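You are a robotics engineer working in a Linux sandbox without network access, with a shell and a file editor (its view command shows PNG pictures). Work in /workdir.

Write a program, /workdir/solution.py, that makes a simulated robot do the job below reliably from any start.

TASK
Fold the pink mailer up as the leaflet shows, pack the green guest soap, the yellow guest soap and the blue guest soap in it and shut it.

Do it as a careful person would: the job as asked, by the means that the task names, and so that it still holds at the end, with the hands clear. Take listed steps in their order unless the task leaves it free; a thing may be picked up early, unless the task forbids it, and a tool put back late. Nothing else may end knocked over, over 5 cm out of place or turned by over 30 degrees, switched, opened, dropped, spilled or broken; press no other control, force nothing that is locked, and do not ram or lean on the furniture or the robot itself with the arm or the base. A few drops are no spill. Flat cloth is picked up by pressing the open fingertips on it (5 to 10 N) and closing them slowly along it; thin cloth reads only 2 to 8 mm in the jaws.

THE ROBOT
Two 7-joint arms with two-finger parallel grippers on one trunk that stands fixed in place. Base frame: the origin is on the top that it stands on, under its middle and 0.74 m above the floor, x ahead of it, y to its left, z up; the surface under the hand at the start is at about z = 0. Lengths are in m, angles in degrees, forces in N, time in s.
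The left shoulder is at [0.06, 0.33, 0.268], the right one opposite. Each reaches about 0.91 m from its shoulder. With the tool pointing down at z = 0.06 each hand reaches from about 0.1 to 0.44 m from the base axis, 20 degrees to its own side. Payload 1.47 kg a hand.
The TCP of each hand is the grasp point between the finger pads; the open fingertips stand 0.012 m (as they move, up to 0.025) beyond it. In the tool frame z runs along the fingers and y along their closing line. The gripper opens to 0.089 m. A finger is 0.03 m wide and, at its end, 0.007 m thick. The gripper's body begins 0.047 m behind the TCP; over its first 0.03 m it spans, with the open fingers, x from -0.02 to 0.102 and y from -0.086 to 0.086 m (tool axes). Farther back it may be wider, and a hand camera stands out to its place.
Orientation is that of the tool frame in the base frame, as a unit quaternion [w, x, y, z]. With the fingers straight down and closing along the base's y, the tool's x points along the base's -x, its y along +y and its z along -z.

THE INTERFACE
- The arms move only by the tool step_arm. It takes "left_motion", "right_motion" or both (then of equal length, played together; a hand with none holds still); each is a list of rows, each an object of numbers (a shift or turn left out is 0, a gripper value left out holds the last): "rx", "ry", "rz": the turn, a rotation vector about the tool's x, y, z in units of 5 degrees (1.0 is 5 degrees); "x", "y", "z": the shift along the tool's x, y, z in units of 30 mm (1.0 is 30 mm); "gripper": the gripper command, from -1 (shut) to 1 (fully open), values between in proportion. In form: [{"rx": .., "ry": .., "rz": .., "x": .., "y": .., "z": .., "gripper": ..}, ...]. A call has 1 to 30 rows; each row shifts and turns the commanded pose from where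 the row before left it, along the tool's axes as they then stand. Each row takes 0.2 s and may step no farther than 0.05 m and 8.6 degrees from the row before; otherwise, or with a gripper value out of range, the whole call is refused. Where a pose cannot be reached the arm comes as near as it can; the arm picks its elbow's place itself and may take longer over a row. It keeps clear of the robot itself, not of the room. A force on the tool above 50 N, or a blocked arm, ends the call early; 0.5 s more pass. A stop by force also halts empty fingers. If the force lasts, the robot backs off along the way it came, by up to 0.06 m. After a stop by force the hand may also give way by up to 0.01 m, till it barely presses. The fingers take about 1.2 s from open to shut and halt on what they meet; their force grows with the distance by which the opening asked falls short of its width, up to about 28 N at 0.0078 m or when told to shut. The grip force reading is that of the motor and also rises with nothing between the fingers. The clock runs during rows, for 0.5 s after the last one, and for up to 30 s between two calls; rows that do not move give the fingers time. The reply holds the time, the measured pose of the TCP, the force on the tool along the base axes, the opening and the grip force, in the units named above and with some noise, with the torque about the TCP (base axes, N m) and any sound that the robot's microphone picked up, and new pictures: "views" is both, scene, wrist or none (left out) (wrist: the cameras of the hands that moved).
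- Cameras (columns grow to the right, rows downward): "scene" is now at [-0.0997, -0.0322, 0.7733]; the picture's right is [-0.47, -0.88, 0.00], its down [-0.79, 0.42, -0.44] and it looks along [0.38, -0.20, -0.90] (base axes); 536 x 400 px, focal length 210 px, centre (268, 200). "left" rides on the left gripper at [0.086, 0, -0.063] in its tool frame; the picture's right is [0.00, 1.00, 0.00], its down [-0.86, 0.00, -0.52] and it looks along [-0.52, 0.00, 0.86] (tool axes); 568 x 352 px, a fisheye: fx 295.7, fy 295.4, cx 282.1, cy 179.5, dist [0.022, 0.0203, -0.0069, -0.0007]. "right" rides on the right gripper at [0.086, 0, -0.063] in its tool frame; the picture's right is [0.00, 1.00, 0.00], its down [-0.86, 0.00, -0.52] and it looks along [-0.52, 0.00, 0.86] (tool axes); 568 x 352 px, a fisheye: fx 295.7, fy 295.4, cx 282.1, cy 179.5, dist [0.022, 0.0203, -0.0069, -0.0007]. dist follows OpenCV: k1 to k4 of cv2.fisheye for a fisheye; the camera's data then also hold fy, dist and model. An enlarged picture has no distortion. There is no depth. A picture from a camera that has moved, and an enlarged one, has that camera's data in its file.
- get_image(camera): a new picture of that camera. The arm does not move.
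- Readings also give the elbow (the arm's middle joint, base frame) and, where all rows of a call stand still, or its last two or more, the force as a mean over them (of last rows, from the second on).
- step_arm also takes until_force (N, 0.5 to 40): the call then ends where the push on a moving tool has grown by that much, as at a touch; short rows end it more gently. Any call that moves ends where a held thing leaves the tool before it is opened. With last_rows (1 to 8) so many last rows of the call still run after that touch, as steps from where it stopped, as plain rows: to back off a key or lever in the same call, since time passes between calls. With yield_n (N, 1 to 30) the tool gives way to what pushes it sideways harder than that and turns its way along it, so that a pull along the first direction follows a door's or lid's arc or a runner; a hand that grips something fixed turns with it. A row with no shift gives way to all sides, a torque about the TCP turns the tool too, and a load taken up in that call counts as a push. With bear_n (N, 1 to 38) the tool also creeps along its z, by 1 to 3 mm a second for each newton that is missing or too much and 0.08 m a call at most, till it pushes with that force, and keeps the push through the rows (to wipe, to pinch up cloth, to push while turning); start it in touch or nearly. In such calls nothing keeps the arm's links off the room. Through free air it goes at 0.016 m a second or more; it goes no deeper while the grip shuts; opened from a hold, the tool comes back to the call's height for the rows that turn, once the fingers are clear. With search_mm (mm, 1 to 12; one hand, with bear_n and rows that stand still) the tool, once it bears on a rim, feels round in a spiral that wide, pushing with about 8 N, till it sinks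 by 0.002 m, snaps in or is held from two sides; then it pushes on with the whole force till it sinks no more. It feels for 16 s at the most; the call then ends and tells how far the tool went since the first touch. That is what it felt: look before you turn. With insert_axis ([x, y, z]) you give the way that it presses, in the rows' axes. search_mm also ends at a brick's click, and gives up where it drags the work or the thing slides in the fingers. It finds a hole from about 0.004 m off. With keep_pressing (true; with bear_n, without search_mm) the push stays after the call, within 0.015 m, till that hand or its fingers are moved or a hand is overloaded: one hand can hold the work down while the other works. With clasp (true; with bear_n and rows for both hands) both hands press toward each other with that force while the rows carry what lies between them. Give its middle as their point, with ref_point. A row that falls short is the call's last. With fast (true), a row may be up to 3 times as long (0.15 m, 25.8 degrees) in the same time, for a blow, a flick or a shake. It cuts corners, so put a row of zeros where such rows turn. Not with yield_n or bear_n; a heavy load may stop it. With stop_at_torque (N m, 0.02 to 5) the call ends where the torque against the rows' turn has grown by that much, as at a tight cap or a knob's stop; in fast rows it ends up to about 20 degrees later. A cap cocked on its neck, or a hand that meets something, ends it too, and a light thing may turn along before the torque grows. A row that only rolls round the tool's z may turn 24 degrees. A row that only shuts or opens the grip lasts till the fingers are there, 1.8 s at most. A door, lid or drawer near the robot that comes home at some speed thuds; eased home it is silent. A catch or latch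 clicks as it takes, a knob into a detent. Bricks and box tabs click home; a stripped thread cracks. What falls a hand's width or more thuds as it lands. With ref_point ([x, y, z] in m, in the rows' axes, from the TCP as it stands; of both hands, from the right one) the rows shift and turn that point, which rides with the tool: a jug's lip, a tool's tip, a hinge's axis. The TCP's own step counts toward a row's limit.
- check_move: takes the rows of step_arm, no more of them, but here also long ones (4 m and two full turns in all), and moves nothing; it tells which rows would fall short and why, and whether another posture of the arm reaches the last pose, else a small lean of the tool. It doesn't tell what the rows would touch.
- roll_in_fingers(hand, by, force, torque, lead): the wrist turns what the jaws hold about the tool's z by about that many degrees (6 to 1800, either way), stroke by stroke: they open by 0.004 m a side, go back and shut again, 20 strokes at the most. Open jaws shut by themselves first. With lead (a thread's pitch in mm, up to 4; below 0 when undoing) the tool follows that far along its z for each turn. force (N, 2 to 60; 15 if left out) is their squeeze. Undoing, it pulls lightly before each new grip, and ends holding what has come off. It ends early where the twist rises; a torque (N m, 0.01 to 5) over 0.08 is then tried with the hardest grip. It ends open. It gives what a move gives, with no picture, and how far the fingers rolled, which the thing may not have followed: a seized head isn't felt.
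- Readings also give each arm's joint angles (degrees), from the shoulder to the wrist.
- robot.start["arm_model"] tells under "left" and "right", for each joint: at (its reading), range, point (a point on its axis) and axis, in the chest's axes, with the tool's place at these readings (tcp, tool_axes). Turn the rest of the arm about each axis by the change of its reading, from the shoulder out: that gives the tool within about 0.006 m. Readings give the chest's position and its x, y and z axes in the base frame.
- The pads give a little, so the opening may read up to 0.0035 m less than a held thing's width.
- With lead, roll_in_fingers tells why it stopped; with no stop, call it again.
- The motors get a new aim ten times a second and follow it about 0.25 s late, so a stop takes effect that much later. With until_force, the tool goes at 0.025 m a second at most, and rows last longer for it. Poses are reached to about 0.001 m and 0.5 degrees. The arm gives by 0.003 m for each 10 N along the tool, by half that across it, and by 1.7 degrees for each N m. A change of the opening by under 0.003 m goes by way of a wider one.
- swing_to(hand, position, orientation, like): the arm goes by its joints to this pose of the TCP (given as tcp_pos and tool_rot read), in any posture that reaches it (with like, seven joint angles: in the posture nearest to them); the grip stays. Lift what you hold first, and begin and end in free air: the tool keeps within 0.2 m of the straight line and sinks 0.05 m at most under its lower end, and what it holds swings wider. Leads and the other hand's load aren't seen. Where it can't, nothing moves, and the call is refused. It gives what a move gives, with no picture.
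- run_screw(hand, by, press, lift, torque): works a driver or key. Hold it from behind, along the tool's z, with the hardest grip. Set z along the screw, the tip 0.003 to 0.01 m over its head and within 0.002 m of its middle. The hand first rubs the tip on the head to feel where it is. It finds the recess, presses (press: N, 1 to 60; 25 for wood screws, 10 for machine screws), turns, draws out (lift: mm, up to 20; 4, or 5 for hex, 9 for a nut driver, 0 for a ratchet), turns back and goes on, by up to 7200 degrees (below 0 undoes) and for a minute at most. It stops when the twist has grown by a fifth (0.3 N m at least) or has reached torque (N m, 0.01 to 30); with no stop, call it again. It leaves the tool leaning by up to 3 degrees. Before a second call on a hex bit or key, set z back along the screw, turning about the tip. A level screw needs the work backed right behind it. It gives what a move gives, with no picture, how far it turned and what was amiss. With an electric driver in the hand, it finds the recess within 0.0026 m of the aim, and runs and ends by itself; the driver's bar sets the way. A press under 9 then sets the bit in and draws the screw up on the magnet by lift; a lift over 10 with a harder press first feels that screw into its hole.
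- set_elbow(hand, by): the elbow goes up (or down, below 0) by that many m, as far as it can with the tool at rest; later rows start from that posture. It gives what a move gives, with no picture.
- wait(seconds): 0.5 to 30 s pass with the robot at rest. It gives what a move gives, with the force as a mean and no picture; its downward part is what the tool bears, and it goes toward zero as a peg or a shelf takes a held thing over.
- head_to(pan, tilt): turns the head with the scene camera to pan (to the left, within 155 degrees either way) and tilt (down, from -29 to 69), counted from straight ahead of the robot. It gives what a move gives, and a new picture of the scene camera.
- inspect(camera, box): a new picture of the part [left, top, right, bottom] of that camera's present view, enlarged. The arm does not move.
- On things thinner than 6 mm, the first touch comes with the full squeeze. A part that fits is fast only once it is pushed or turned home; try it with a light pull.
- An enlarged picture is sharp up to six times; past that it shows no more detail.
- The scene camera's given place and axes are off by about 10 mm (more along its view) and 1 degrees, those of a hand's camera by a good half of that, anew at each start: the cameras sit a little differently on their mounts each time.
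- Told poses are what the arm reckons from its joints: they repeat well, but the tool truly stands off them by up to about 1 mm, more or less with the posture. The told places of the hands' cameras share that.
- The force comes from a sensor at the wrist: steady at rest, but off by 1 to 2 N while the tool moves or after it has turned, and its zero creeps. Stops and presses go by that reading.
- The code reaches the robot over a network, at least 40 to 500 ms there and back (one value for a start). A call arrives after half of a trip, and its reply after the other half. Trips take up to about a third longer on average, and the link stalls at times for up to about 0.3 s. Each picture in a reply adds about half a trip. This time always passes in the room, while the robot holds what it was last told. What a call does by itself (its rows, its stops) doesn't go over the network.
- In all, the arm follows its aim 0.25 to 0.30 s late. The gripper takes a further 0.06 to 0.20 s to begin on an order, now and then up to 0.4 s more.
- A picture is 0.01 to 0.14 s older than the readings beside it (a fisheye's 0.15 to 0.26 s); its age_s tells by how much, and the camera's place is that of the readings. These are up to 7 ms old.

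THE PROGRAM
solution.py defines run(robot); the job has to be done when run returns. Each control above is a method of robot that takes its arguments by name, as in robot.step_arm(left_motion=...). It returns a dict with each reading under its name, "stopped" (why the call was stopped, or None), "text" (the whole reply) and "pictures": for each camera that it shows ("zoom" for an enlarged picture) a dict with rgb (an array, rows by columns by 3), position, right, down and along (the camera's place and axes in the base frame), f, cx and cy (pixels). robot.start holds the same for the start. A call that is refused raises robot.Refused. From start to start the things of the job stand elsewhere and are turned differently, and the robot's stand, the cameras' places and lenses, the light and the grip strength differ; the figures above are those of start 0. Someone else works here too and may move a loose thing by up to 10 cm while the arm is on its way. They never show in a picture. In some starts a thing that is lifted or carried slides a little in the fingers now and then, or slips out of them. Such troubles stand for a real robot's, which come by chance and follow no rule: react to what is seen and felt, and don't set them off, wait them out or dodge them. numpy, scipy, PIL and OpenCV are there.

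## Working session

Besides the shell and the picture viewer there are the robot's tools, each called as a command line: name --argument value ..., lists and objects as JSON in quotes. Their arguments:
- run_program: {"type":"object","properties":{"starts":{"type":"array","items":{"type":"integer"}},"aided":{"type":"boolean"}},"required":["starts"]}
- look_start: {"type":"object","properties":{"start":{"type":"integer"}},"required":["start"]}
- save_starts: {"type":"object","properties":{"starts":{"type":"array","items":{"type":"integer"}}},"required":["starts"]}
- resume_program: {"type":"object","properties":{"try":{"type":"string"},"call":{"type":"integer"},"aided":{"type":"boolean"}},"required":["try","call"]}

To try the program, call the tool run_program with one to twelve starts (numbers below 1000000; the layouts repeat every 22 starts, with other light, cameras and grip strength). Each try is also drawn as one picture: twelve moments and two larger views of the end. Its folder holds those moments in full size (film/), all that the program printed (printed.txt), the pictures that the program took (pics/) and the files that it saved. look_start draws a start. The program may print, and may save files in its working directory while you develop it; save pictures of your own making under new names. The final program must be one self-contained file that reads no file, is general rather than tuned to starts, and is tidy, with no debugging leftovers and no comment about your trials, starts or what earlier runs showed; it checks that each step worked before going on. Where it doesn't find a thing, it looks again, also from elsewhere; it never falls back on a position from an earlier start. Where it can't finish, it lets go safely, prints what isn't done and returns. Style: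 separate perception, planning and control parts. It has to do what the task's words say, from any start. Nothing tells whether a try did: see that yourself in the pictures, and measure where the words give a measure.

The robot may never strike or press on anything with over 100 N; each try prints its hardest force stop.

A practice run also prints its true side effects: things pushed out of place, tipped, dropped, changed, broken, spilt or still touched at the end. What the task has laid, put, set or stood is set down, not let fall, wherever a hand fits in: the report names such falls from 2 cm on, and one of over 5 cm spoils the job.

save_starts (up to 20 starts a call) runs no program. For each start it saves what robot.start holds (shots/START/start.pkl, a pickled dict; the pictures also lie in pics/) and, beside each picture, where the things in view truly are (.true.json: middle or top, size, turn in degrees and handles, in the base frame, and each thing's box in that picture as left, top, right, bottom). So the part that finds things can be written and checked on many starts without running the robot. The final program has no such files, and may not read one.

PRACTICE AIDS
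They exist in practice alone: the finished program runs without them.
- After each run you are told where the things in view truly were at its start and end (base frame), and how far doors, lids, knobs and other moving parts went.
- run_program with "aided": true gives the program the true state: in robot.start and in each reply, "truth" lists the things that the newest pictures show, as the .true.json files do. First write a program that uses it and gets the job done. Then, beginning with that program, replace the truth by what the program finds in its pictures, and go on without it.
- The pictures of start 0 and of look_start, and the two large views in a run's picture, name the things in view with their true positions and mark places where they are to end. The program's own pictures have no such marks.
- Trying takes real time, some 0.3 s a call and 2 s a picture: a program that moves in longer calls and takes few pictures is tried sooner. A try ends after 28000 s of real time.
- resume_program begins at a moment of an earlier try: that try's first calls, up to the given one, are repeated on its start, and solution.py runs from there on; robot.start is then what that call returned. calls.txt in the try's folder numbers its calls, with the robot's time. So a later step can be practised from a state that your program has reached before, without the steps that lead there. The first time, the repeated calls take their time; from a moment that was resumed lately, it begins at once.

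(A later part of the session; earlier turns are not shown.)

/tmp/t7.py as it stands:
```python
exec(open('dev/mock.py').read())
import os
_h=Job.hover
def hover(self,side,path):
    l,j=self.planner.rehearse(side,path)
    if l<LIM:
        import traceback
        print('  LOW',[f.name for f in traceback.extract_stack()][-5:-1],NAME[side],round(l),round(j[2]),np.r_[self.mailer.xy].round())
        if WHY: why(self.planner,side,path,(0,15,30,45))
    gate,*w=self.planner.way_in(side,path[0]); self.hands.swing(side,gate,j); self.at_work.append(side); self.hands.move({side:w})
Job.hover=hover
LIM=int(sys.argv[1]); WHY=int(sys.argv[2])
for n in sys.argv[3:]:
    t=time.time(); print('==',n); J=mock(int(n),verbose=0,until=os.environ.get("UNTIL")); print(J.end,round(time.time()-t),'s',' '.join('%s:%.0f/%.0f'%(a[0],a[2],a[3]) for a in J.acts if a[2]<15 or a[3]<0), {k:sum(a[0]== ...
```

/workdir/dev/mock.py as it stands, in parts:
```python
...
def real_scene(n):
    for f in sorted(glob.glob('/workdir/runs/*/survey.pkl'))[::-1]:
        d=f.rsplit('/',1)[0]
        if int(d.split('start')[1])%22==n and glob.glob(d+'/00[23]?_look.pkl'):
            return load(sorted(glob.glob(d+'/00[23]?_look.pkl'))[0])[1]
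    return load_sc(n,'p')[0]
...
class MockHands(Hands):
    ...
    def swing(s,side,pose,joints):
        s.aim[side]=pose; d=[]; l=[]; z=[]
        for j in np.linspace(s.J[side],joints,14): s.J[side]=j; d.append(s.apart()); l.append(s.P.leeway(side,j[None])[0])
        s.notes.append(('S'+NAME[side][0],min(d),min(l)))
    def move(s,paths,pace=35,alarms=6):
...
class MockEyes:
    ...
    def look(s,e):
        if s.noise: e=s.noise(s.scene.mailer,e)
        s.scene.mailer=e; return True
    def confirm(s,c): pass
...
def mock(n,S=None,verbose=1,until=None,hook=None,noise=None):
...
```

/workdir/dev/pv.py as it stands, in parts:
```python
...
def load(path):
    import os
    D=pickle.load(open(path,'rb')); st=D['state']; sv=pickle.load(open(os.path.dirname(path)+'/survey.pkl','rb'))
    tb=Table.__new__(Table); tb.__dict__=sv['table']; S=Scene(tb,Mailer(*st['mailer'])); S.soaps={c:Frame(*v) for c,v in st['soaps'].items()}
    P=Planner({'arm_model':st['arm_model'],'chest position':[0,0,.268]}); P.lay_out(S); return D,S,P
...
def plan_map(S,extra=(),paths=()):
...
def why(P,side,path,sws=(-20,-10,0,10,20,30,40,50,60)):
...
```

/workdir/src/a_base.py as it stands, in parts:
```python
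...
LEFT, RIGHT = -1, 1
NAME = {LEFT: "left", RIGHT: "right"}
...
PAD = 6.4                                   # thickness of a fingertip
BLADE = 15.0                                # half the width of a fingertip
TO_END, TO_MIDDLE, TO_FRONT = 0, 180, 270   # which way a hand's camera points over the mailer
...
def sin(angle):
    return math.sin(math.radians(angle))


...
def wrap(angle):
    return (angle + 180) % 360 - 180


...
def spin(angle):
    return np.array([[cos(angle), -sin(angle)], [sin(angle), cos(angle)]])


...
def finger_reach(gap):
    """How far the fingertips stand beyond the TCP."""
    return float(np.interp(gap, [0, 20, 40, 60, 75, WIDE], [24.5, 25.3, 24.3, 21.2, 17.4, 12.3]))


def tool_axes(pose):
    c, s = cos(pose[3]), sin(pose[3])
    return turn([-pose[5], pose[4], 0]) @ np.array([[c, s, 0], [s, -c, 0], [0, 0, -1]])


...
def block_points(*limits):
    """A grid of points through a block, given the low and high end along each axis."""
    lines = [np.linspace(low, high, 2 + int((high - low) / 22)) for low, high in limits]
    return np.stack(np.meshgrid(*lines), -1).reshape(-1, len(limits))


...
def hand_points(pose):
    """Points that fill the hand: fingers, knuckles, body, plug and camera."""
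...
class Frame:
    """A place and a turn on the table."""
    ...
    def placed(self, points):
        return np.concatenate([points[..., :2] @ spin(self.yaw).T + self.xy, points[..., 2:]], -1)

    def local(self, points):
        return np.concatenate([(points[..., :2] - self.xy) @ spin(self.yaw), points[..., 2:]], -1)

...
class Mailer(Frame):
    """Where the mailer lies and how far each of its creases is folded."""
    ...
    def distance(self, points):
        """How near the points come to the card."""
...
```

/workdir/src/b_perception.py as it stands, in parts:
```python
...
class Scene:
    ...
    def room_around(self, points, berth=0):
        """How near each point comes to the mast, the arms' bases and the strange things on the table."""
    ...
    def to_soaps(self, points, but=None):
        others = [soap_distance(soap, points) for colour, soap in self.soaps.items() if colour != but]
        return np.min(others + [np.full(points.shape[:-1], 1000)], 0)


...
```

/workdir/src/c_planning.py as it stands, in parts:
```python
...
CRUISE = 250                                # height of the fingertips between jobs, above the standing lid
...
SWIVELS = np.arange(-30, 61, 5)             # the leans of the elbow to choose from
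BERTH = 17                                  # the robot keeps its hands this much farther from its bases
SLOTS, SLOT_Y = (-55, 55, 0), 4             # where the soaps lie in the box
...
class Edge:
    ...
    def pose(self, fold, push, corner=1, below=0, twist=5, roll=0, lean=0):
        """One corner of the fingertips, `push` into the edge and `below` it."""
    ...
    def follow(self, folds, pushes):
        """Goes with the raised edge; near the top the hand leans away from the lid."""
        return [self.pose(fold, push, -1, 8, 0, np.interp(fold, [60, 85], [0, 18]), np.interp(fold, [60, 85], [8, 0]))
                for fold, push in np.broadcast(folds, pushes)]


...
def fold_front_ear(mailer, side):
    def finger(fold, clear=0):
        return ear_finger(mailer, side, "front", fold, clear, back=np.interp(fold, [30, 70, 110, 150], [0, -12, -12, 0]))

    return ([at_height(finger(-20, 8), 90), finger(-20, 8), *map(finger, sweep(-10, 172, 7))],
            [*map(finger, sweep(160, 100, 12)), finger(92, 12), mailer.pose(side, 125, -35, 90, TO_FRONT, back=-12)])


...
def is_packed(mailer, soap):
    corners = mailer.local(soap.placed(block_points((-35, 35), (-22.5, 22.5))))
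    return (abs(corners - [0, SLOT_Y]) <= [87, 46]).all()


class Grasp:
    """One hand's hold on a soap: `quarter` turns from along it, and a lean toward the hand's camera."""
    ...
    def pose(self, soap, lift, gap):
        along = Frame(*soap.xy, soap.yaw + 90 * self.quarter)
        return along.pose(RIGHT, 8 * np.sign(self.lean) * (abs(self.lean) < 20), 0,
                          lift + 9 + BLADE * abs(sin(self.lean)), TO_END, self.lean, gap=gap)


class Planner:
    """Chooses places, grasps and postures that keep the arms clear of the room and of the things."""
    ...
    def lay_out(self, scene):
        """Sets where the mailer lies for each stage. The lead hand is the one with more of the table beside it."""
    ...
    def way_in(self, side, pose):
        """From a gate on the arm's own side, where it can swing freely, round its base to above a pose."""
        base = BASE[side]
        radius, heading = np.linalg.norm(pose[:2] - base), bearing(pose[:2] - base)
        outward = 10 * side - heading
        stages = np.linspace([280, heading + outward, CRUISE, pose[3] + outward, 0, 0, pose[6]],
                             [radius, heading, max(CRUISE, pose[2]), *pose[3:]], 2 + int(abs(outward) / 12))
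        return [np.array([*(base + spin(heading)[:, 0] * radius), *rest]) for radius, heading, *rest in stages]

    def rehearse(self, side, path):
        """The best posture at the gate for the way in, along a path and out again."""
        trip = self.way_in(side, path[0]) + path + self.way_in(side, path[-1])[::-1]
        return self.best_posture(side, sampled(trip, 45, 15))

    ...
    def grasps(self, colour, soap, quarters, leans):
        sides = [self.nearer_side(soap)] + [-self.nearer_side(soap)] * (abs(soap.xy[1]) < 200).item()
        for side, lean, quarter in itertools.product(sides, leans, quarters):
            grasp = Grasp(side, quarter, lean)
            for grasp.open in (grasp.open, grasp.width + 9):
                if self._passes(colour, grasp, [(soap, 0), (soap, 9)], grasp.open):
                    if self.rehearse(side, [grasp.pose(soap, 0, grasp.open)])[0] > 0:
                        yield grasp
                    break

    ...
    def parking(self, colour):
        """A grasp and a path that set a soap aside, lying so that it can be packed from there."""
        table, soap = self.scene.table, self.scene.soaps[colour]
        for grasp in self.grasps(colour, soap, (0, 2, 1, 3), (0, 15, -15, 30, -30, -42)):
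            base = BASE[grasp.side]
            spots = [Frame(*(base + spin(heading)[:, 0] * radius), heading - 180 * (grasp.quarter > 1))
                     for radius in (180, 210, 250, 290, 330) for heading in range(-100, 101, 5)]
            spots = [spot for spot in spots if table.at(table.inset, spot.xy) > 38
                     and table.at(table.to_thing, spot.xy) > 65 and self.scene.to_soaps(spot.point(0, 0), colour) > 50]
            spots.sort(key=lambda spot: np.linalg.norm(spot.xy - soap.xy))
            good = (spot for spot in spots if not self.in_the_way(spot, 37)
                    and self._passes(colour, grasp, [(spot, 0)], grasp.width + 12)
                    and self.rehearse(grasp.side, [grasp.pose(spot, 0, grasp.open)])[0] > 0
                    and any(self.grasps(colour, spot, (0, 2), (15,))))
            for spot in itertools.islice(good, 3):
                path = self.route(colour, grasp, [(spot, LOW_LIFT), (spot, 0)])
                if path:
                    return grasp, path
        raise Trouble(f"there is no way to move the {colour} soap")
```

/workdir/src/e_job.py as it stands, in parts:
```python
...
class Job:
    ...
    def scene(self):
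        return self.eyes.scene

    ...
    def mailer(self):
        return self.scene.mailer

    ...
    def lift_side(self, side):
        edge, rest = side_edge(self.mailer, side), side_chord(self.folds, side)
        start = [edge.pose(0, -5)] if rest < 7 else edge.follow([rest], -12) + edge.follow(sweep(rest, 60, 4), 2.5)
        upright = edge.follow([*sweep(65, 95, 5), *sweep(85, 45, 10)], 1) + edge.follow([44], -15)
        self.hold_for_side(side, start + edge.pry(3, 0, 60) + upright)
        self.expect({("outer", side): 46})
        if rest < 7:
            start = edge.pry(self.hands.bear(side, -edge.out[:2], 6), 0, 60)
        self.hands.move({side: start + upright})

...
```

```bash
cd /workdir && export UNTIL=pack_next; sed -i 's/(0,15,30,45))/(-10,5,15,25,40))/' /tmp/t7.py; python3 /tmp/t7.py -5 1 12 9
```

```text
== 12
  LOW ['fold_ears', 'hold_for_side', 'hold_down', 'reach'] right -10 44 [275.  90.]
     sw -10 wall -111@out [336, -256, 250, 136, -1, 0, 0] [47, -44, -24, 143, -17, 78, -103]
     sw 5 wall -62@out [331, -205, 250, 146, -4, 0, 0] [35, -39, -7, 144, -6, 72, -115]
     sw 15 wall -36@out [240, -35, 250, 180, -12, 0, 0] [41, -33, 20, 140, 1, 66, -121]
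     sw 25 wall -30@out dead 6@23/93 fold 9@23/93 [240, -35, 250, 180, -12, 0, 0] [37, -34, 24, 140, 3, 66, -123]
     sw 40 fold -16@23/93 dead 3@91/93 [321, -65, 24, 180, -25, 0, 0] [-31, -27, 99, 161, 30, 6, -139]
  LOW ['lift_side', 'hold_for_side', 'hold_down', 'reach'] right -9 20 [275.  90.]
     sw -10 wall -62@out [315, -142, 250, 175, 0, -7, 0] [41, -36, -8, 142, 1, 70, -140]
     sw 5 wall -32@out [304, -114, 250, 180, 0, -8, 0] [31, -35, 5, 142, 10, 69, -148]
     sw 15 wall -5@out fold 7@10/38 [304, -114, 250, 180, 0, -8, 0] [20, -36, 13, 141, 16, 70, -154]
     sw 25 fold -16@10/38 [303, -128, 4, 177, -13, 0, 0] [-21, -13, 74, 168, 19, 9, -142]
     sw 40 j7 -69@0/38 fold -23@10/38 [305, -137, 0, 185, 0, 0, 0] [-43, -37, 92, 156, 63, 42, -191]
until 11 s survey:151/-356 fold_front:13/16 fold_ears:9/-5 lift_side:84/-8 lock_side:14/14 {'park_one': 1, 'clasp': 3, 'pack_next': 0}
== 9
  LOW ['raise_lid', 'hold_down', 'land', 'reach'] left -12 -5 [46. 10.]
     sw -10 j7 -13@in fold -1@1/1 [336, 281, 250, 521, 0, 0, 89] [21, -40, -8, 145, -6, 75, 177]
     sw 5 fold -20@1/1 [11, 85, 12, 430, 0, 0, 89] [53, -22, 62, 170, 45, 28, 141]
     sw 15 fold -30@1/1 [11, 85, 12, 430, 0, 0, 89] [41, -35, 78, 168, 63, 39, 129]
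     sw 25 fold -34@1/1 wall 10@in [11, 85, 12, 430, 0, 0, 89] [35, -56, 85, 166, 76, 58, 121]
     sw 40 fold -37@1/1 wall -24@out [11, 85, 12, 430, 0, 0, 89] [33, -86, 89, 166, 88, 86, 118]
until 10 s survey:151/-356 raise_lid:81/-8 fold_front:13/24 fold_ears:9/15 lock_side:14/15 {'park_one': 1, 'clasp': 2, 'pack_next': 0}
```

```bash
cd /workdir && cat > /tmp/e4.py <<'EOF'
import sys; sys.path.insert(0,'dev'); from ed import *
sub('c','mailer.pose(side, 125, -35, 90, TO_FRONT, back=-12)','mailer.pose(side, 115, -35, 90, TO_FRONT)')
sub('e','''+ edge.follow([44], -15)''','''+ [edge.pose(44, -15, -1, 8, 0)]''')
sub('c','''        outward = 10 * side - heading
        stages = np.linspace([280, heading + outward, CRUISE, pose[3] + outward, 0, 0, pose[6]],
                             [radius, heading, max(CRUISE, pose[2]), *pose[3:]], 2 + int(abs(outward) / 12))
''','''        twist, gate = wrap(pose[3] - heading), 10 * side
        stages = np.linspace([280, gate, CRUISE, gate + np.clip(twist, -140, 140), 0, 0, pose[6]],
                             [radius, heading, max(CRUISE, pose[2]), heading + twist, *pose[4:]],
                             2 + int(abs(gate - heading) / 12))
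''')
sub('c','''8 * np.sign(self.lean) * (abs(self.lean) < 20), 0,
                          lift + 9 + BLADE * abs(sin(self.lean)), TO_END, self.lean, gap=gap)''','''8 * np.sign(self.lean), 0, lift + 9 + BLADE * abs(sin(self.lean)),
                          TO_END, self.lean, gap=gap)''')
EOF
python3 /tmp/e4.py; cat >> dev/mock.py <<'EOF'
def grasp_table(P,colour,sides=NAME,leans=(0,15,-15,22,-22,30,-30,-42)):
    S=P.scene; soap=S.soaps[colour]; print(colour,soap.xy.round(),round(soap.yaw))
    for side in sides:
        for q in range(4):
            o=[]
            for lean in leans:
                g=Grasp(side,q,lean); H=np.vstack([hand_points(g.pose(soap,l,g.width+9)) for l in (0,9)])
                r=S.room_around(H,BERTH).min()-8; so=S.to_soaps(H,colour).min()-2; m=(S.mailer.distance(H)-np.where(H[:,2]>20,11,2.5)).min()
                o.append('%d:'%lean+('room%.0f'%r if r<-12 else 'soap%.0f'%so if so<0 else 'card%.0f'%m if m<0 else ('(room%.0f)'%r)*int(r<0)+'LEE%.0f'%P.rehearse(side,[g.pose(soap,0,g.width+9)])[0]))
            print(' ',NAME[side],q,' '.join(o))
EOF
cat > /tmp/t10.py <<'EOF'
exec(open('dev/mock.py').read())
def pl(n):
    S=real_scene(n); P=Planner(pickle.load(open(f'/workdir/shots/{n}/start.pkl','rb'))); P.lay_out(S); return P
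grasp_table(pl(3),'green',[RIGHT]); grasp_table(pl(7),'blue'); grasp_table(pl(14),'blue'); grasp_table(pl(1),'yellow')
EOF
python3 /tmp/t10.py
```

```text
green [ 163. -277.] 165
  right 0 0:room-52 15:room-77 -15:room-23 22:room-77 -22:room-19 30:room-74 -30:(room-11)LEE17 -42:(room-4)LEE5
  right 1 0:room-52 15:room-69 -15:room-17 22:room-69 -22:room-15 30:room-69 -30:(room-9)LEE-4 -42:(room-6)LEE20
  right 2 0:room-52 15:(room-8)LEE-24 -15:room-77 22:LEE-2 -22:room-77 30:LEE26 -30:room-74 -42:room-71
  right 3 0:room-52 15:(room-9)LEE-41 -15:room-69 22:(room-9)LEE-26 -22:room-69 30:(room-8)LEE-4 -30:room-69 -42:room-81
blue [  4. 118.] 96
  left 0 0:LEE-40 15:room-21 -15:room-23 22:room-48 -22:room-25 30:room-71 -30:room-24 -42:room-31
  left 1 0:(room-9)LEE-43 15:(room-10)LEE-38 -15:(room-6)LEE-42 22:room-17 -22:(room-2)LEE-35 30:room-20 -30:LEE-18 -42:LEE6
  left 2 0:room-18 15:room-23 -15:room-21 22:room-35 -22:room-48 30:room-44 -30:room-71 -42:room-70
  left 3 0:(room-9)LEE-43 15:(room-6)LEE-43 -15:(room-9)LEE-38 22:(room-2)LEE-35 -22:(room-11)LEE-36 30:LEE-18 -30:(room-11)LEE-41 -42:(room-10)LEE-41
  right 0 0:LEE-29 15:room-21 -15:room-23 22:room-48 -22:room-25 30:room-71 -30:room-24 -42:room-31
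  right 1 0:(room-9)LEE-29 15:(room-10)LEE-41 -15:(room-6)LEE3 22:room-17 -22:(room-2)LEE24 30:room-20 -30:LEE30 -42:LEE30
  right 2 0:room-18 15:room-23 -15:room-21 22:room-35 -22:room-48 30:room-44 -30:room-71 -42:room-70
  right 3 0:(room-9)LEE-29 15:(room-6)LEE3 -15:(room-9)LEE-42 22:(room-2)LEE24 -22:(room-11)LEE-42 30:LEE30 -30:(room-11)LEE-45 -42:(room-10)LEE-42
blue [ 58. 166.] 107
  left 0 0:room-26 15:room-74 -15:LEE-1 22:room-87 -22:LEE18 30:room-87 -30:LEE3 -42:(room-5)LEE-7
  left 1 0:(room-5)LEE-43 15:LEE-40 -15:room-15 22:LEE-29 -22:room-16 30:LEE-23 -30:room-16 -42:room-16
  left 2 0:LEE-41 15:(room-2)LEE7 -15:room-74 22:(room-5)LEE30 -22:room-87 30:(room-4)LEE30 -30:room-87 -42:room-83
  left 3 0:(room-5)LEE-43 15:room-15 -15:LEE-40 22:room-16 -22:LEE-29 30:room-16 -30:LEE-23 -42:LEE-14
  right 0 0:room-26 15:room-74 -15:LEE-19 22:room-87 -22:LEE-25 30:room-87 -30:LEE-41 -42:(room-5)LEE-29
  right 1 0:(room-5)LEE-2 15:LEE-33 -15:room-15 22:LEE-23 -22:room-16 30:LEE-40 -30:room-16 -42:room-16
  right 2 0:LEE-3 15:(room-2)LEE-20 -15:room-74 22:(room-5)LEE-26 -22:room-87 30:(room-4)LEE-41 -30:room-87 -42:room-83
  right 3 0:(room-5)LEE-1 15:room-15 -15:LEE-33 22:room-16 -22:LEE-23 30:room-16 -30:LEE-40 -42:LEE-42
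yellow [ 20. 219.] 138
  left 0 0:room-45 15:room-52 -15:room-19 22:room-53 -22:(room-11)LEE-23 30:room-53 -30:(room-6)LEE5 -42:(room-5)LEE23
  left 1 0:room-45 15:LEE-38 -15:room-85 22:LEE-18 -22:room-88 30:LEE-2 -30:room-87 -42:room-89
  left 2 0:room-45 15:room-19 -15:room-52 22:(room-11)LEE-23 -22:room-53 30:(room-6)LEE5 -30:room-53 -42:room-53
  left 3 0:room-58 15:room-85 -15:room-41 22:room-88 -22:room-31 30:room-87 -30:room-17 -42:LEE-0
  right 0 0:room-45 15:room-52 -15:room-19 22:room-53 -22:(room-11)LEE-6 30:room-53 -30:(room-6)LEE9 -42:(room-5)LEE28
  right 1 0:room-45 15:LEE-32 -15:room-85 22:LEE-31 -22:room-88 30:LEE-36 -30:room-87 -42:room-89
  right 2 0:room-45 15:room-19 -15:room-52 22:(room-11)LEE-6 -22:room-53 30:(room-6)LEE9 -30:room-53 -42:room-53
  right 3 0:room-58 15:room-85 -15:room-41 22:room-88 -22:room-31 30:room-87 -30:room-17 -42:LEE-40
```

```bash
cd /workdir && grep -n "^ACT\|^LOOK" runs/087_start1/log.txt | sed -E 's/LOOK (#[0-9]+) (\([^)]*\)).*\{/\1 \2 {/' | cut -c1-150 | head -14; awk '/^ACT #3. park/,/^ACT .* clasp/' runs/087_start1/log.txt | grep -v "^LOOK\|^TRUE" | grep "g[46][0-9]\.\|g7[0-9]\." | cut -c1-120 | head -30; ls runs/093*/; python3 -c "
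import pickle,glob
for f in glob.glob('runs/093*/edge.pkl'):
    D=pickle.load(open(f,'rb')); print(f,len(D)); print(D[0])"
```

```text
1:ACT #0 survey []
15:#30 (143,-133,275.7) {'g': [296, 122, 48], 'y': [20, 219, 138], 'b': [251, -337, 53]}
17:ACT #30 park_one [['green', 'yellow', 'blue']]
35:#52 (143,-133,275.7) {'y': [20, 219, 140], 'b': [251, -337, 53], 'g': [266, 343, 184]}
37:ACT #52 park_one [['yellow', 'blue']]
57:#76 (143,-133,275.7) {'b': [250, -337, 54], 'g': [266, 344, 4], 'y': [214, 414, 29]}
59:ACT #76 park_one [['blue']]
77:#98 (143,-133,275.8) {'g': [267, 345, 2], 'y': [214, 414, 31], 'b': [308, -330, -1]}
79:ACT #98 clasp [[100.0, 10.0]]
100:#123 (101,9,-90.0) {'g': [266, 344, 183], 'y': [214, 414, 31], 'b': [308, -330, 179]}
102:ACT #123 raise_lid [1]
126:#151 (100,10,-90.5) {'g': [267, 344, 4], 'y': [214, 414, 30], 'b': [308, -330, 179]}
128:ACT #151 clasp [[190.0, -100.0]]
145:#172 (189,-100,-90.3) {'g': [267, 345, 183], 'y': [214, 414, 31], 'b': [308, -330, -1]}
  #31 step_ t50 l[-353.6,198.7,325.9] F[0,0,0] g40.0 r[122.8,150.5,330.3] F[0,-1,-2] g0.0 
  #32 swing t52 l[-393.0,233.7,249.6] F[0,0,0] g65.6 r[122.8,150.5,330.4] F[-1,-2,-2] g0.0 
  #33 step_ t54 l[-237.5,177.5,250.2] F[0,0,0] g65.6 r[122.8,150.5,330.3] F[-1,-2,-2] g0.0 
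  #34 step_ t55 l[-237.6,177.6,68.7] F[0,0,0] g65.6 r[122.8,150.5,330.4] F[-1,-1,-2] g0.0 
  #36 step_ t57 l[-236.5,179.6,8.5] F[0,0,0] g65.6 r[122.8,150.5,330.4] F[0,-1,-2] g0.0 
  #37 step_ t59 l[-236.5,180.1,9.8] F[0,0,0] g45.1 r[122.8,150.5,330.3] F[0,-1,-2] g0.0 
  #38 wait t60 l[-236.5,180.1,9.8] F[0,0,0] g45.1 r[122.8,150.5,330.3] F[0,-2,-2] g0.0 
  #39 step_ t67 l[-466.2,173.2,37.3] F[0,0,0] g45.1 r[122.8,150.5,330.3] F[-1,-2,-1] g0.0 
  #40 step_ t68 l[-466.2,173.3,17.8] F[0,0,0] g45.1 r[122.8,150.5,330.4] F[0,-2,-2] g0.0 
  #41 step_ t70 l[-466.5,173.3,9.7] F[0,0,0] g45.1 r[122.8,150.5,330.3] F[0,-1,-2] g0.0 
  #42 step_ t72 l[-466.3,173.4,8.9] F[0,0,0] g49.6 r[122.8,150.5,330.3] F[0,-1,-2] g0.0 
  #43 wait t73 l[-466.3,173.4,8.9] F[0,0,0] g49.6 r[122.8,150.5,330.3] F[0,-1,-2] g0.0 
  #44 step_ t75 l[-466.2,172.7,37.6] F[0,0,0] g49.6 r[122.8,150.4,330.3] F[0,-1,-2] g0.0 
  #45 step_ t77 l[-466.3,173.6,250.2] F[0,0,0] g49.6 r[122.8,150.5,330.4] F[-1,-2,-1] g0.0 
  #46 step_ t79 l[-392.5,232.7,250.5] F[0,0,0] g49.6 r[122.8,150.5,330.4] F[0,-1,-2] g0.0 
  #53 step_ t86 l[-354.9,198.4,329.7] F[0,0,0] g65.9 r[122.8,150.7,330.3] F[0,-2,-2] g0.0 
  #54 swing t89 l[-392.7,232.8,250.3] F[0,0,0] g65.9 r[122.9,150.7,330.3] F[0,-2,-2] g0.0 
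  #55 step_ t94 l[-362.2,-86.7,250.1] F[0,0,0] g65.9 r[122.8,150.7,330.3] F[0,-1,-1] g0.0 
  #56 step_ t95 l[-362.7,-86.6,75.7] F[0,0,1] g65.9 r[122.8,150.7,330.4] F[0,-1,-2] g0.0 
  #58 step_ t97 l[-359.5,-91.9,16.8] F[0,0,0] g65.9 r[122.8,150.7,330.4] F[0,-1,-2] g0.0 
  #59 step_ t99 l[-359.0,-91.0,17.3] F[0,0,0] g45.6 r[122.8,150.7,330.3] F[0,-2,-1] g0.0 
  #60 wait t100 l[-359.0,-91.0,17.3] F[0,0,1] g45.6 r[122.8,150.7,330.3] F[0,-1,-1] g0.0 
  #61 step_ t107 l[-389.5,76.5,44.2] F[0,0,0] g45.6 r[122.8,150.7,330.3] F[-1,-1,-2] g0.0 
  #62 step_ t112 l[-543.2,128.1,44.5] F[0,1,0] g45.6 r[122.8,150.7,330.3] F[0,-2,-2] g0.0 
  #63 step_ t113 l[-542.9,129.1,45.2] F[0,1,0] g45.6 r[122.8,150.7,330.4] F[-1,-2,-1] g0.0 
  #64 step_ t114 l[-542.8,128.4,25.7] F[0,0,0] g45.6 r[122.8,150.7,330.4] F[0,-1,-2] g0.0 
  #65 step_ t116 l[-543.0,128.5,17.3] F[0,0,1] g45.6 r[122.8,150.7,330.3] F[-1,-1,-2] g0.0 
  #66 step_ t118 l[-542.6,128.5,15.7] F[0,0,0] g49.6 r[122.8,150.7,330.3] F[0,-1,-2] g0.0 
  #67 wait t119 l[-542.7,128.6,15.7] F[0,0,0] g49.6 r[122.8,150.7,330.3] F[-1,-1,-2] g0.0 
  #68 step_ t120 l[-542.6,128.4,43.7] F[1,0,0] g49.6 r[122.8,150.6,330.3] F[-1,-1,-2] g0.0 
runs/093_start12/:
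calls.txt
edge.pkl
film
film.png
joints.txt
log.txt
pics
printed.txt
solution.py

runs/093_start19/:
calls.txt
edge.pkl
film
film.png
joints.txt
log.txt
pics
printed.txt
solution.py

runs/093_start7/:
calls.txt
edge.pkl
film
film.png
joints.txt
log.txt
pics
printed.txt
solution.py

runs/093_start9/:
calls.txt
edge.pkl
film
film.png
joints.txt
log.txt
pics
printed.txt
solution.py
runs/093_start7/edge.pkl 33
{'side': 1, 'ok': array([ 38.5, -30.5, -25.1, 180.4, -63.7,  29.4, -91.2]), 'bad': array([ 38.20293218, -32.93174763, -24.92283151, 181.96297134,
       -63.42385389,  30.42525761, -91.43365563]), 'now': array([ 60.6, -43.4, -51.6, 180.2, -77.7,  47.3, -84.3]), 'why': 'jump', 'pose': array([ 281.88885011, -270.5450618 ,   20.05748807,  163.43297286,
        -15.94267322,    9.94365934,    0.        ])}
runs/093_start12/edge.pkl 29
{'side': -1, 'ok': array([ 21.8, -58.4,  12.3, 180.5,  -8.7,  48.2, 108.5]), 'bad': array([ 23.213034  , -62.28969053,  12.15609766, 181.65289062,
        -8.03365968,  51.08930107, 108.51068353]), 'now': array([ 32.5, -61.3,  -1.9, 181.1, -23.6,  53.7, 118.5]), 'why': 'jump', 'pose': array([279.5190521 , 271.18004727, 102.01302952,  74.14345669,
       -16.38837751, -10.2791346 ,   0.        ])}
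runs/093_start19/edge.pkl 32
{'side': 1, 'ok': array([-21. , -40.1,  11.8, 177.7,  43.1,  54.9,   5.3]), 'bad': array([-21.80677206, -42.77669528,  11.05205935, 179.00983972,
        41.91989248,  56.68039518,   5.26087559]), 'now': array([-34.5, -45.2,  26. , 177.9,  51.1,  63.4,  -1.3]), 'why': 'jump', 'pose': array([ 256.2716498 , -277.40916994,   60.21068612,  -47.09010855,
         -1.82416467,  -26.84529304,    0.        ])}
runs/093_start9/edge.pkl 26
{'side': -1, 'ok': array([ 43.8, -50.8,  10.5, 171.7,  -6.6,  88. ,  31.3]), 'bad': array([ 44.67989738, -52.7244056 ,  10.77288681, 172.4976783 ,
        -5.50916413,  89.53165474,  31.6154317 ]), 'now': array([ 44.3, -52. ,  10.8, 172.2,  -5.9,  88.9,  31.6]), 'why': "left hand out of reach, approached as far as the arm can: row 1 (row 1: the arm would meet the robot's body; short by 0.003 m and 0.0 degrees)", 'pose': array([140.45613312, 308.44184411, 116.81951172, -18.8672989 ,
         8.19902507, -31.82597368,   0.        ])}
```

```bash
cd /workdir && cat > /tmp/t11.py <<'EOF'
exec(open('dev/pv.py').read())
def parts(pose):
    gap=pose[6]; half, body = gap / 2, 47.5 + finger_reach(gap)
    B={'fing':((-BLADE, BLADE), (half, half + PAD), (0, 41)),'link':((-14, 14), (half, half + 26), (50, 60)),'knuck':((-7, 7), (40, 50 + 0.39 * gap), (58 + 0.15 * gap, 72 + 0.15 * gap)),'body':((-23, 23), (0, 48), (body, body + 30)),'body2':((-30, 30), (0, 46), (body + 30, body + 75)),'plug':((-53, -30), (0, 13), (body + 29, body + 75)),'cam':((72, 103), (0, 12), (body + 13, body + 50))}
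    o=[]
    for k,L in B.items():
        p=block_points(*L); p=pose[:3]+np.vstack([p*[1,1,-1],p*[1,-1,-1]])@tool_axes(pose).T; d=np.hypot(p[:,0]-60,abs(p[:,1])-330); o.append('%s %.0f@%.0f'%(k,d.min(),p[d.argmin(),2]))
    return ' '.join(o)
for f in glob.glob('runs/093*/edge.pkl'):
    for e in pickle.load(open(f,'rb')):
        if 'body' in e['why'] and e['ok'][3]<172: print(parts(e['pose']),e['ok'][[2,3]])
print('ok 087/1'); g=Grasp(LEFT,0,-30); so=Frame(20,219,138); p=g.pose(so,0,66); p[:2]+=8*spin(138)[:,0]; print(p,parts(p))
EOF
python3 /tmp/t11.py; grep -m3 -B3 "robot's body" runs/088_start3/log.txt | cut -c1-250 | head -8; grep -m1 LOOK runs/088_start3/log.txt
```

```text
fing 76@21 link 97@69 knuck 87@93 body 96@99 body2 120@117 plug 152@100 cam 138@76 [ 89.5 162.8]
fing 65@131 link 76@179 knuck 82@185 body 72@204 body2 77@234 plug 68@239 cam 169@178 [-36.3 171.1]
fing 327@57 link 321@74 knuck 325@87 body 299@111 body2 278@151 plug 256@144 cam 382@161 [ 91.5 158.5]
fing 61@127 link 68@180 knuck 64@198 body 56@210 body2 65@236 plug 85@221 cam 155@201 [ 44.  170.7]
fing 79@36 link 87@79 knuck 79@89 body 81@108 body2 97@134 plug 147@89 cam 105@135 [-43.3 169.7]
fing 77@44 link 94@95 knuck 93@112 body 88@126 body2 100@151 plug 158@119 cam 96@134 [  8.9 170.6]
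fing 61@123 link 80@162 knuck 86@165 body 83@186 body2 96@213 plug 88@225 cam 169@134 [-19.1 166.6]
fing 77@20 link 88@74 knuck 75@90 body 82@106 body2 100@131 plug 141@94 cam 124@114 [-30.2 170.1]
fing 72@96 link 88@148 knuck 76@168 body 84@179 body2 104@201 plug 129@180 cam 155@163 [ 33.6 165.4]
fing 62@127 link 91@169 knuck 102@173 body 97@192 body2 110@220 plug 95@230 cam 181@142 [  4.1 164. ]
fing 63@130 link 82@170 knuck 87@176 body 83@196 body2 97@223 plug 93@232 cam 170@143 [ 21.3 164.9]
fing 80@70 link 96@121 knuck 94@141 body 90@153 body2 102@177 plug 159@148 cam 100@153 [ 23.8 168.1]
fing 77@53 link 91@107 knuck 78@126 body 87@139 body2 107@162 plug 142@131 cam 134@137 [ 10.6 167.9]
fing 68@118 link 86@169 knuck 98@186 body 85@199 body2 88@232 plug 72@223 cam 179@172 [ 10.5 171.7]
fing 79@78 link 100@124 knuck 102@135 body 99@153 body2 113@180 plug 167@137 cam 92@192 [-21.3 165.6]
fing 81@35 link 91@80 knuck 85@90 body 85@109 body2 100@136 plug 115@137 cam 170@58 [ 62.3 169.4]
fing 66@134 link 85@184 knuck 94@193 body 85@214 body2 90@242 plug 80@238 cam 179@180 [ 43.8 167.6]
fing 77@59 link 104@105 knuck 112@116 body 107@135 body2 120@160 plug 115@159 cam 195@81 [ 53.7 164.5]
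fing 76@64 link 96@113 knuck 101@127 body 94@143 body2 104@170 plug 102@164 cam 189@104 [-26.  169.9]
ok 087/1
[ 20.   219.    16.5  138.    22.29 -20.07  66.  ] fing 77@24 link 76@67 knuck 80@79 body 85@86 body2 92@116 plug 153@85 cam 97@137
  #31 step_ t50 l[62.1,-161.9,329.9] F[0,0,0] g0.0 r[-417.5,-142.1,329.5] F[1,0,0] g66.5 
  #32 swing t51 l[62.1,-162.0,329.9] F[0,0,1] g0.0 r[-460.3,-170.9,250.1] F[0,0,0] g66.5 
  #33 step_ t53 l[62.1,-162.0,329.9] F[0,0,1] g0.0 r[-448.7,1.5,250.1] F[0,0,0] g66.5 
  #34 step_ t55 l[62.1,-161.9,329.9] F[0,0,1] g0.0 r[-448.7,1.4,83.7] F[0,0,0] g66.5 right hand out of reach, approached as far as the arm can: row 5 (row 5: the arm would meet the robot's body; short by 0.007 m and 0.0 degrees)
--
  #44 step_ t69 l[62.1,-162.0,329.9] F[0,0,0] g0.0 r[-417.6,-141.5,330.0] F[0,0,-1] g66.5 
  #45 swing t71 l[62.1,-162.1,329.9] F[0,0,0] g0.0 r[-460.2,-171.1,250.3] F[0,0,0] g66.5 
  #46 step_ t72 l[62.1,-162.1,329.8] F[0,0,1] g0.0 r[-448.5,2.2,249.6] F[1,0,0] g66.5 
LOOK #30 (146,171,92.4)  2.1s {'g': [163, -277, 165], 'y': [148, -142, -7], 'b': [98, 500, 157]}
```

```bash
cd /workdir && cat > /tmp/e5.py <<'EOF'
import sys; sys.path.insert(0,'dev'); from ed import *
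sub('c','BERTH = 17 ','BERTH = 10 ')
sub('c','(0, 15, -15, 30, -30, -42)','(0, 15, -15, 22, -22, 30, -30, -42)')
sub('c','''                    if self.rehearse(side, [grasp.pose(soap, 0, grasp.open)])[0] > 0:''','''                    if self.rehearse(side, [grasp.pose(soap, 0, grasp.open)])[0] > 4:''')
EOF
python3 /tmp/e5.py; cat > /tmp/t7.py <<'EOF'
exec(open('dev/mock.py').read())
import os
def hover(self,side,path):
    l,j=self.planner.rehearse(side,path)
    if l<LIM:
        import traceback
        print('  LOW',[f.name for f in traceback.extract_stack()][-5:-1],NAME[side],round(l),round(j[2]),np.r_[self.mailer.xy].round())
        if WHY: why(self.planner,side,path,(-10,5,15,25,40))
    gate,*w=self.planner.way_in(side,path[0]); self.hands.swing(side,gate,j); self.at_work.append(side); self.hands.move({side:w})
Job.hover=hover
_sd=MockHands.set_down
def sd(s,side,path,w): G.append('%s%s%d/%.0f'%(s.eyes.colour[0],NAME[side][0].upper(),w,np.hypot(*path[0][4:6]))); _sd(s,side,path,w)
MockHands.set_down=sd
LIM=int(sys.argv[1]); WHY=int(sys.argv[2])
for n in sys.argv[3:]:
    G=[]; t=time.time(); J=mock(int(n),verbose=0,until=os.environ.get("UNTIL")); print('==',n,J.end,round(time.time()-t),'s',' '.join('%s:%.0f/%.0f'%(a[0],a[2],a[3]) for a in J.acts[1:] if a[2]<6 or a[3]<0 or a[2]<20 and a[0] in('clasp','park_one','pack_next')), 'clasps',sum(a[0]=='clasp' for a in J.acts),' '.join(G),'slowest %.0f'%max(a[4] for a in J.acts),flush=True)
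EOF
python3 /tmp/t7.py -5 0 0 1 2 3 4 5 6 7 8 9 10 > /tmp/o1 2>&1 & python3 /tmp/t7.py -5 0 11 12 13 14 15 16 17 18 19 20 21 > /tmp/o2 2>&1; wait; cat /tmp/o1 /tmp/o2
```

```text
== 0 done 25 s  clasps 2 gL45/22 yL45/0 bR45/15 gL45/15 yL45/15 bL45/15 slowest 3
== 1 done 21 s  clasps 2 gL45/0 yL45/30 bR45/15 bR45/15 gL45/15 yL45/15 bL45/15 slowest 2
== 2 done 19 s  clasps 2 gL45/0 yL45/15 bR45/15 gL45/15 yL45/15 bL45/15 slowest 2
== 3 done 147 s  clasps 5 gR45/30 yL45/0 yL45/15 bL45/15 bL45/15 gR45/15 bL45/0 gL45/15 bL45/15 slowest 71
pack next: no soap can be set aside
== 4 idle pack_next 14 s  clasps 2 bR70/22 gL45/15 yL45/15 yR45/15 bR45/15 yL45/15 slowest 2
pack next: no soap can be set aside
== 5 idle pack_next 70 s  clasps 5 bL45/15 gR45/15 yR45/15 bL45/15 gR45/0 slowest 33
pack next: no soap can be set aside
== 6 idle pack_next 14 s  clasps 2 gL45/15 bR45/0 gL45/15 yL45/15 yR45/15 bR45/15 yL45/15 slowest 1
== 7 done 44 s  clasps 4 bR70/30 gR45/15 yR45/15 bR45/15 slowest 30
park one: no soap can be set aside
== 8 idle park_one 7 s  clasps 0 gL45/0 bR45/15 slowest 3
pack next: no soap can be set aside
== 9 idle pack_next 21 s  clasps 2 bR45/0 gL45/15 yL45/15 yR45/15 bR45/15 yL45/15 slowest 3
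== 10 done 19 s  clasps 2 gL45/0 yL45/22 bR45/15 gL45/15 yL45/15 bL45/15 slowest 2
== 11 done 27 s  clasps 2 gL45/0 yL70/22 bR70/15 bR45/15 gL45/15 yL45/15 bL45/15 slowest 4
  LOW ['fold_ears', 'hold_for_side', 'hold_down', 'reach'] right -5 29 [275.  90.]
pack next: no soap can be set aside
== 12 idle pack_next 50 s fold_ears:9/-6 clasps 3 bR70/0 gL45/15 yL45/15 bR45/15 yR45/0 yR45/15 bL45/15 slowest 16
== 13 done 22 s  clasps 2 gL70/15 yL45/0 bR45/15 gL45/15 yL45/15 bL45/15 slowest 3
park one: no soap can be set aside
== 14 idle park_one 4 s  clasps 0  slowest 4
== 15 done 27 s  clasps 3 gL45/0 yL45/22 bR45/15 gL45/15 yL45/15 bL45/15 slowest 3
== 16 done 27 s  clasps 2 gL45/0 yL45/22 bR45/15 bR45/15 gL45/15 yL45/15 bL45/15 slowest 5
== 17 done 25 s  clasps 2 gL45/0 yL45/15 bR45/0 bR45/15 gL45/15 yL45/15 bL45/15 slowest 2
pack next: no soap can be set aside
== 18 idle pack_next 16 s  clasps 2 bR45/0 gL45/15 yL45/15 yR45/15 bR45/15 yL45/15 slowest 2
pack next: no soap can be set aside
== 19 idle pack_next 14 s  clasps 4 gR45/15 yR45/15 gL45/15 bL45/15 slowest 1
pack next: no soap can be set aside
== 20 idle pack_next 16 s  clasps 2 bR45/0 gL45/15 yL45/15 yR45/15 bR45/15 yL45/15 slowest 2
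== 21 packing the soaps: green, blue 20 s  clasps 2 gL45/15 bR45/0 yL45/15 gL45/0 gL45/0 gL45/0 gL45/0 gL45/0 gL45/0 gL45/0 gL45/0 gL45/0 gL45/0 gL45/0 slowest 1
```

```bash
cd /workdir && python3 - <<'EOF'
s=open('dev/mock.py').read()
s=s.replace("        s.scene.mailer=e; return True","""        M=s.scene.mailer
        for c,f in list(s.scene.soaps.items()):
            if is_packed(M,f): s.scene.soaps[c]=Frame(*e.placed(M.local(f.xy)),f.yaw+e.yaw-M.yaw)
        s.scene.mailer=e; return True""")
open('dev/mock.py','w').write(s)
EOF
python3 /tmp/t7.py -5 0 4 5 6 9 21 > /tmp/o1 2>&1 & python3 /tmp/t7.py -5 0 12 18 19 20 > /tmp/o2 2>&1; wait; cat /tmp/o1 /tmp/o2
cat > /tmp/t10.py <<'EOF'
exec(open('dev/mock.py').read())
ims=[]
for n in (8,14,21):
    J=mock(n,verbose=0); P=J.planner; print(n,J.end,{c:np.r_[f.xy,f.yaw].round().tolist() for c,f in J.scene.soaps.items()})
    ims.append(plan_map(J.scene,[Mailer(*s.xy,s.yaw) for k,s in P.stations.items() if k in (1,-1,'lid')])[60:400,100:700])
    grasp_table(P,{8:'yellow',14:'blue',21:'green'}[n],[LEFT])
cv2.imwrite('/tmp/m.png',np.hstack(ims))
EOF
python3 /tmp/t10.py
```

```text
== 4 done 15 s  clasps 2 bR70/22 gL45/15 yL45/15 bR45/15 slowest 2
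== 5 done 27 s  clasps 5 bL45/15 gR45/15 yR45/15 bL45/15 slowest 7
== 6 done 15 s  clasps 2 gL45/15 bR45/0 gL45/15 yL45/15 bR45/15 slowest 1
== 9 done 17 s  clasps 2 bR45/0 gL45/15 yL45/15 bR45/15 slowest 2
== 21 packing the soaps: green, blue 19 s  clasps 2 gL45/15 bR45/0 yL45/15 gL45/0 gL45/0 gL45/0 gL45/0 gL45/0 gL45/0 gL45/0 gL45/0 gL45/0 gL45/0 gL45/0 slowest 2
  LOW ['fold_ears', 'hold_for_side', 'hold_down', 'reach'] right -5 29 [275.  90.]
== 12 done 16 s fold_ears:9/-6 clasps 3 bR70/0 gL45/15 yL45/15 bR45/15 slowest 2
== 18 done 16 s  clasps 2 bR45/0 gL45/15 yL45/15 bR45/15 slowest 2
== 19 done 14 s  clasps 4 gR45/15 yR45/15 bL45/15 slowest 1
== 20 done 14 s  clasps 2 bR45/0 gL45/15 yL45/15 bR45/15 slowest 1
park one: no soap can be set aside
8 idle park_one {'green': [242.0, 435.0, 30.0], 'yellow': [208.0, 346.0, 94.0], 'blue': [239.0, -346.0, -5.0]}
yellow [208. 346.] 94
  left 0 0:(room-6)LEE-41 15:(room-3)LEE-20 -15:(room-5)LEE-31 22:LEE-15 -22:(room-3)LEE-17 30:LEE0 -30:(room-0)LEE1 -42:LEE30
  left 1 0:room-37 15:room-80 -15:soap-2 22:room-85 -22:soap-1 30:room-85 -30:soap-1 -42:soap-1
  left 2 0:(room-6)LEE-41 15:(room-5)LEE-31 -15:(room-3)LEE-20 22:(room-3)LEE-17 -22:LEE-15 30:(room-0)LEE1 -30:LEE0 -42:LEE30
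  left 3 0:(room-6)LEE-42 15:soap-2 -15:room-80 22:soap-1 -22:room-85 30:soap-1 -30:room-85 -42:room-78
park one: no soap can be set aside
14 idle park_one {'green': [95.0, -468.0, 61.0], 'yellow': [212.0, -414.0, 103.0], 'blue': [58.0, 166.0, 107.0]}
blue [ 58. 166.] 107
  left 0 0:room-19 15:room-74 -15:LEE-1 22:room-87 -22:LEE18 30:room-87 -30:LEE3 -42:(room-5)LEE-7
  left 1 0:LEE-43 15:LEE-40 -15:(room-8)LEE-42 22:LEE-29 -22:(room-9)LEE-40 30:LEE-23 -30:(room-9)LEE-26 -42:(room-9)LEE0
  left 2 0:LEE-41 15:(room-2)LEE7 -15:room-74 22:(room-5)LEE30 -22:room-87 30:(room-4)LEE30 -30:room-87 -42:room-83
  left 3 0:LEE-43 15:(room-8)LEE-42 -15:LEE-40 22:(room-9)LEE-40 -22:LEE-29 30:(room-9)LEE-26 -30:LEE-23 -42:LEE-14
21 packing the soaps: green, blue {'green': [298.0, 496.0, 35.0], 'yellow': [279.0, 0.0, -180.0], 'blue': [350.0, -330.0, 0.0]}
green [298. 496.] 35
  left 0 0:LEE30 15:(room-5)LEE30 -15:LEE12 22:(room-11)LEE30 -22:LEE-4 30:room-14 -30:room-14 -42:room-43
  left 1 0:(room-3)LEE30 15:LEE30 -15:(room-12)LEE30 22:LEE30 -22:room-13 30:LEE30 -30:room-14 -42:room-31
  left 2 0:LEE30 15:LEE12 -15:(room-1)LEE30 22:LEE-8 -22:(room-5)LEE30 30:room-14 -30:(room-8)LEE30 -42:room-13
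  left 3 0:(room-3)LEE30 15:room-26 -15:LEE30 22:room-36 -22:LEE30 30:room-45 -30:LEE30 -42:LEE30
```

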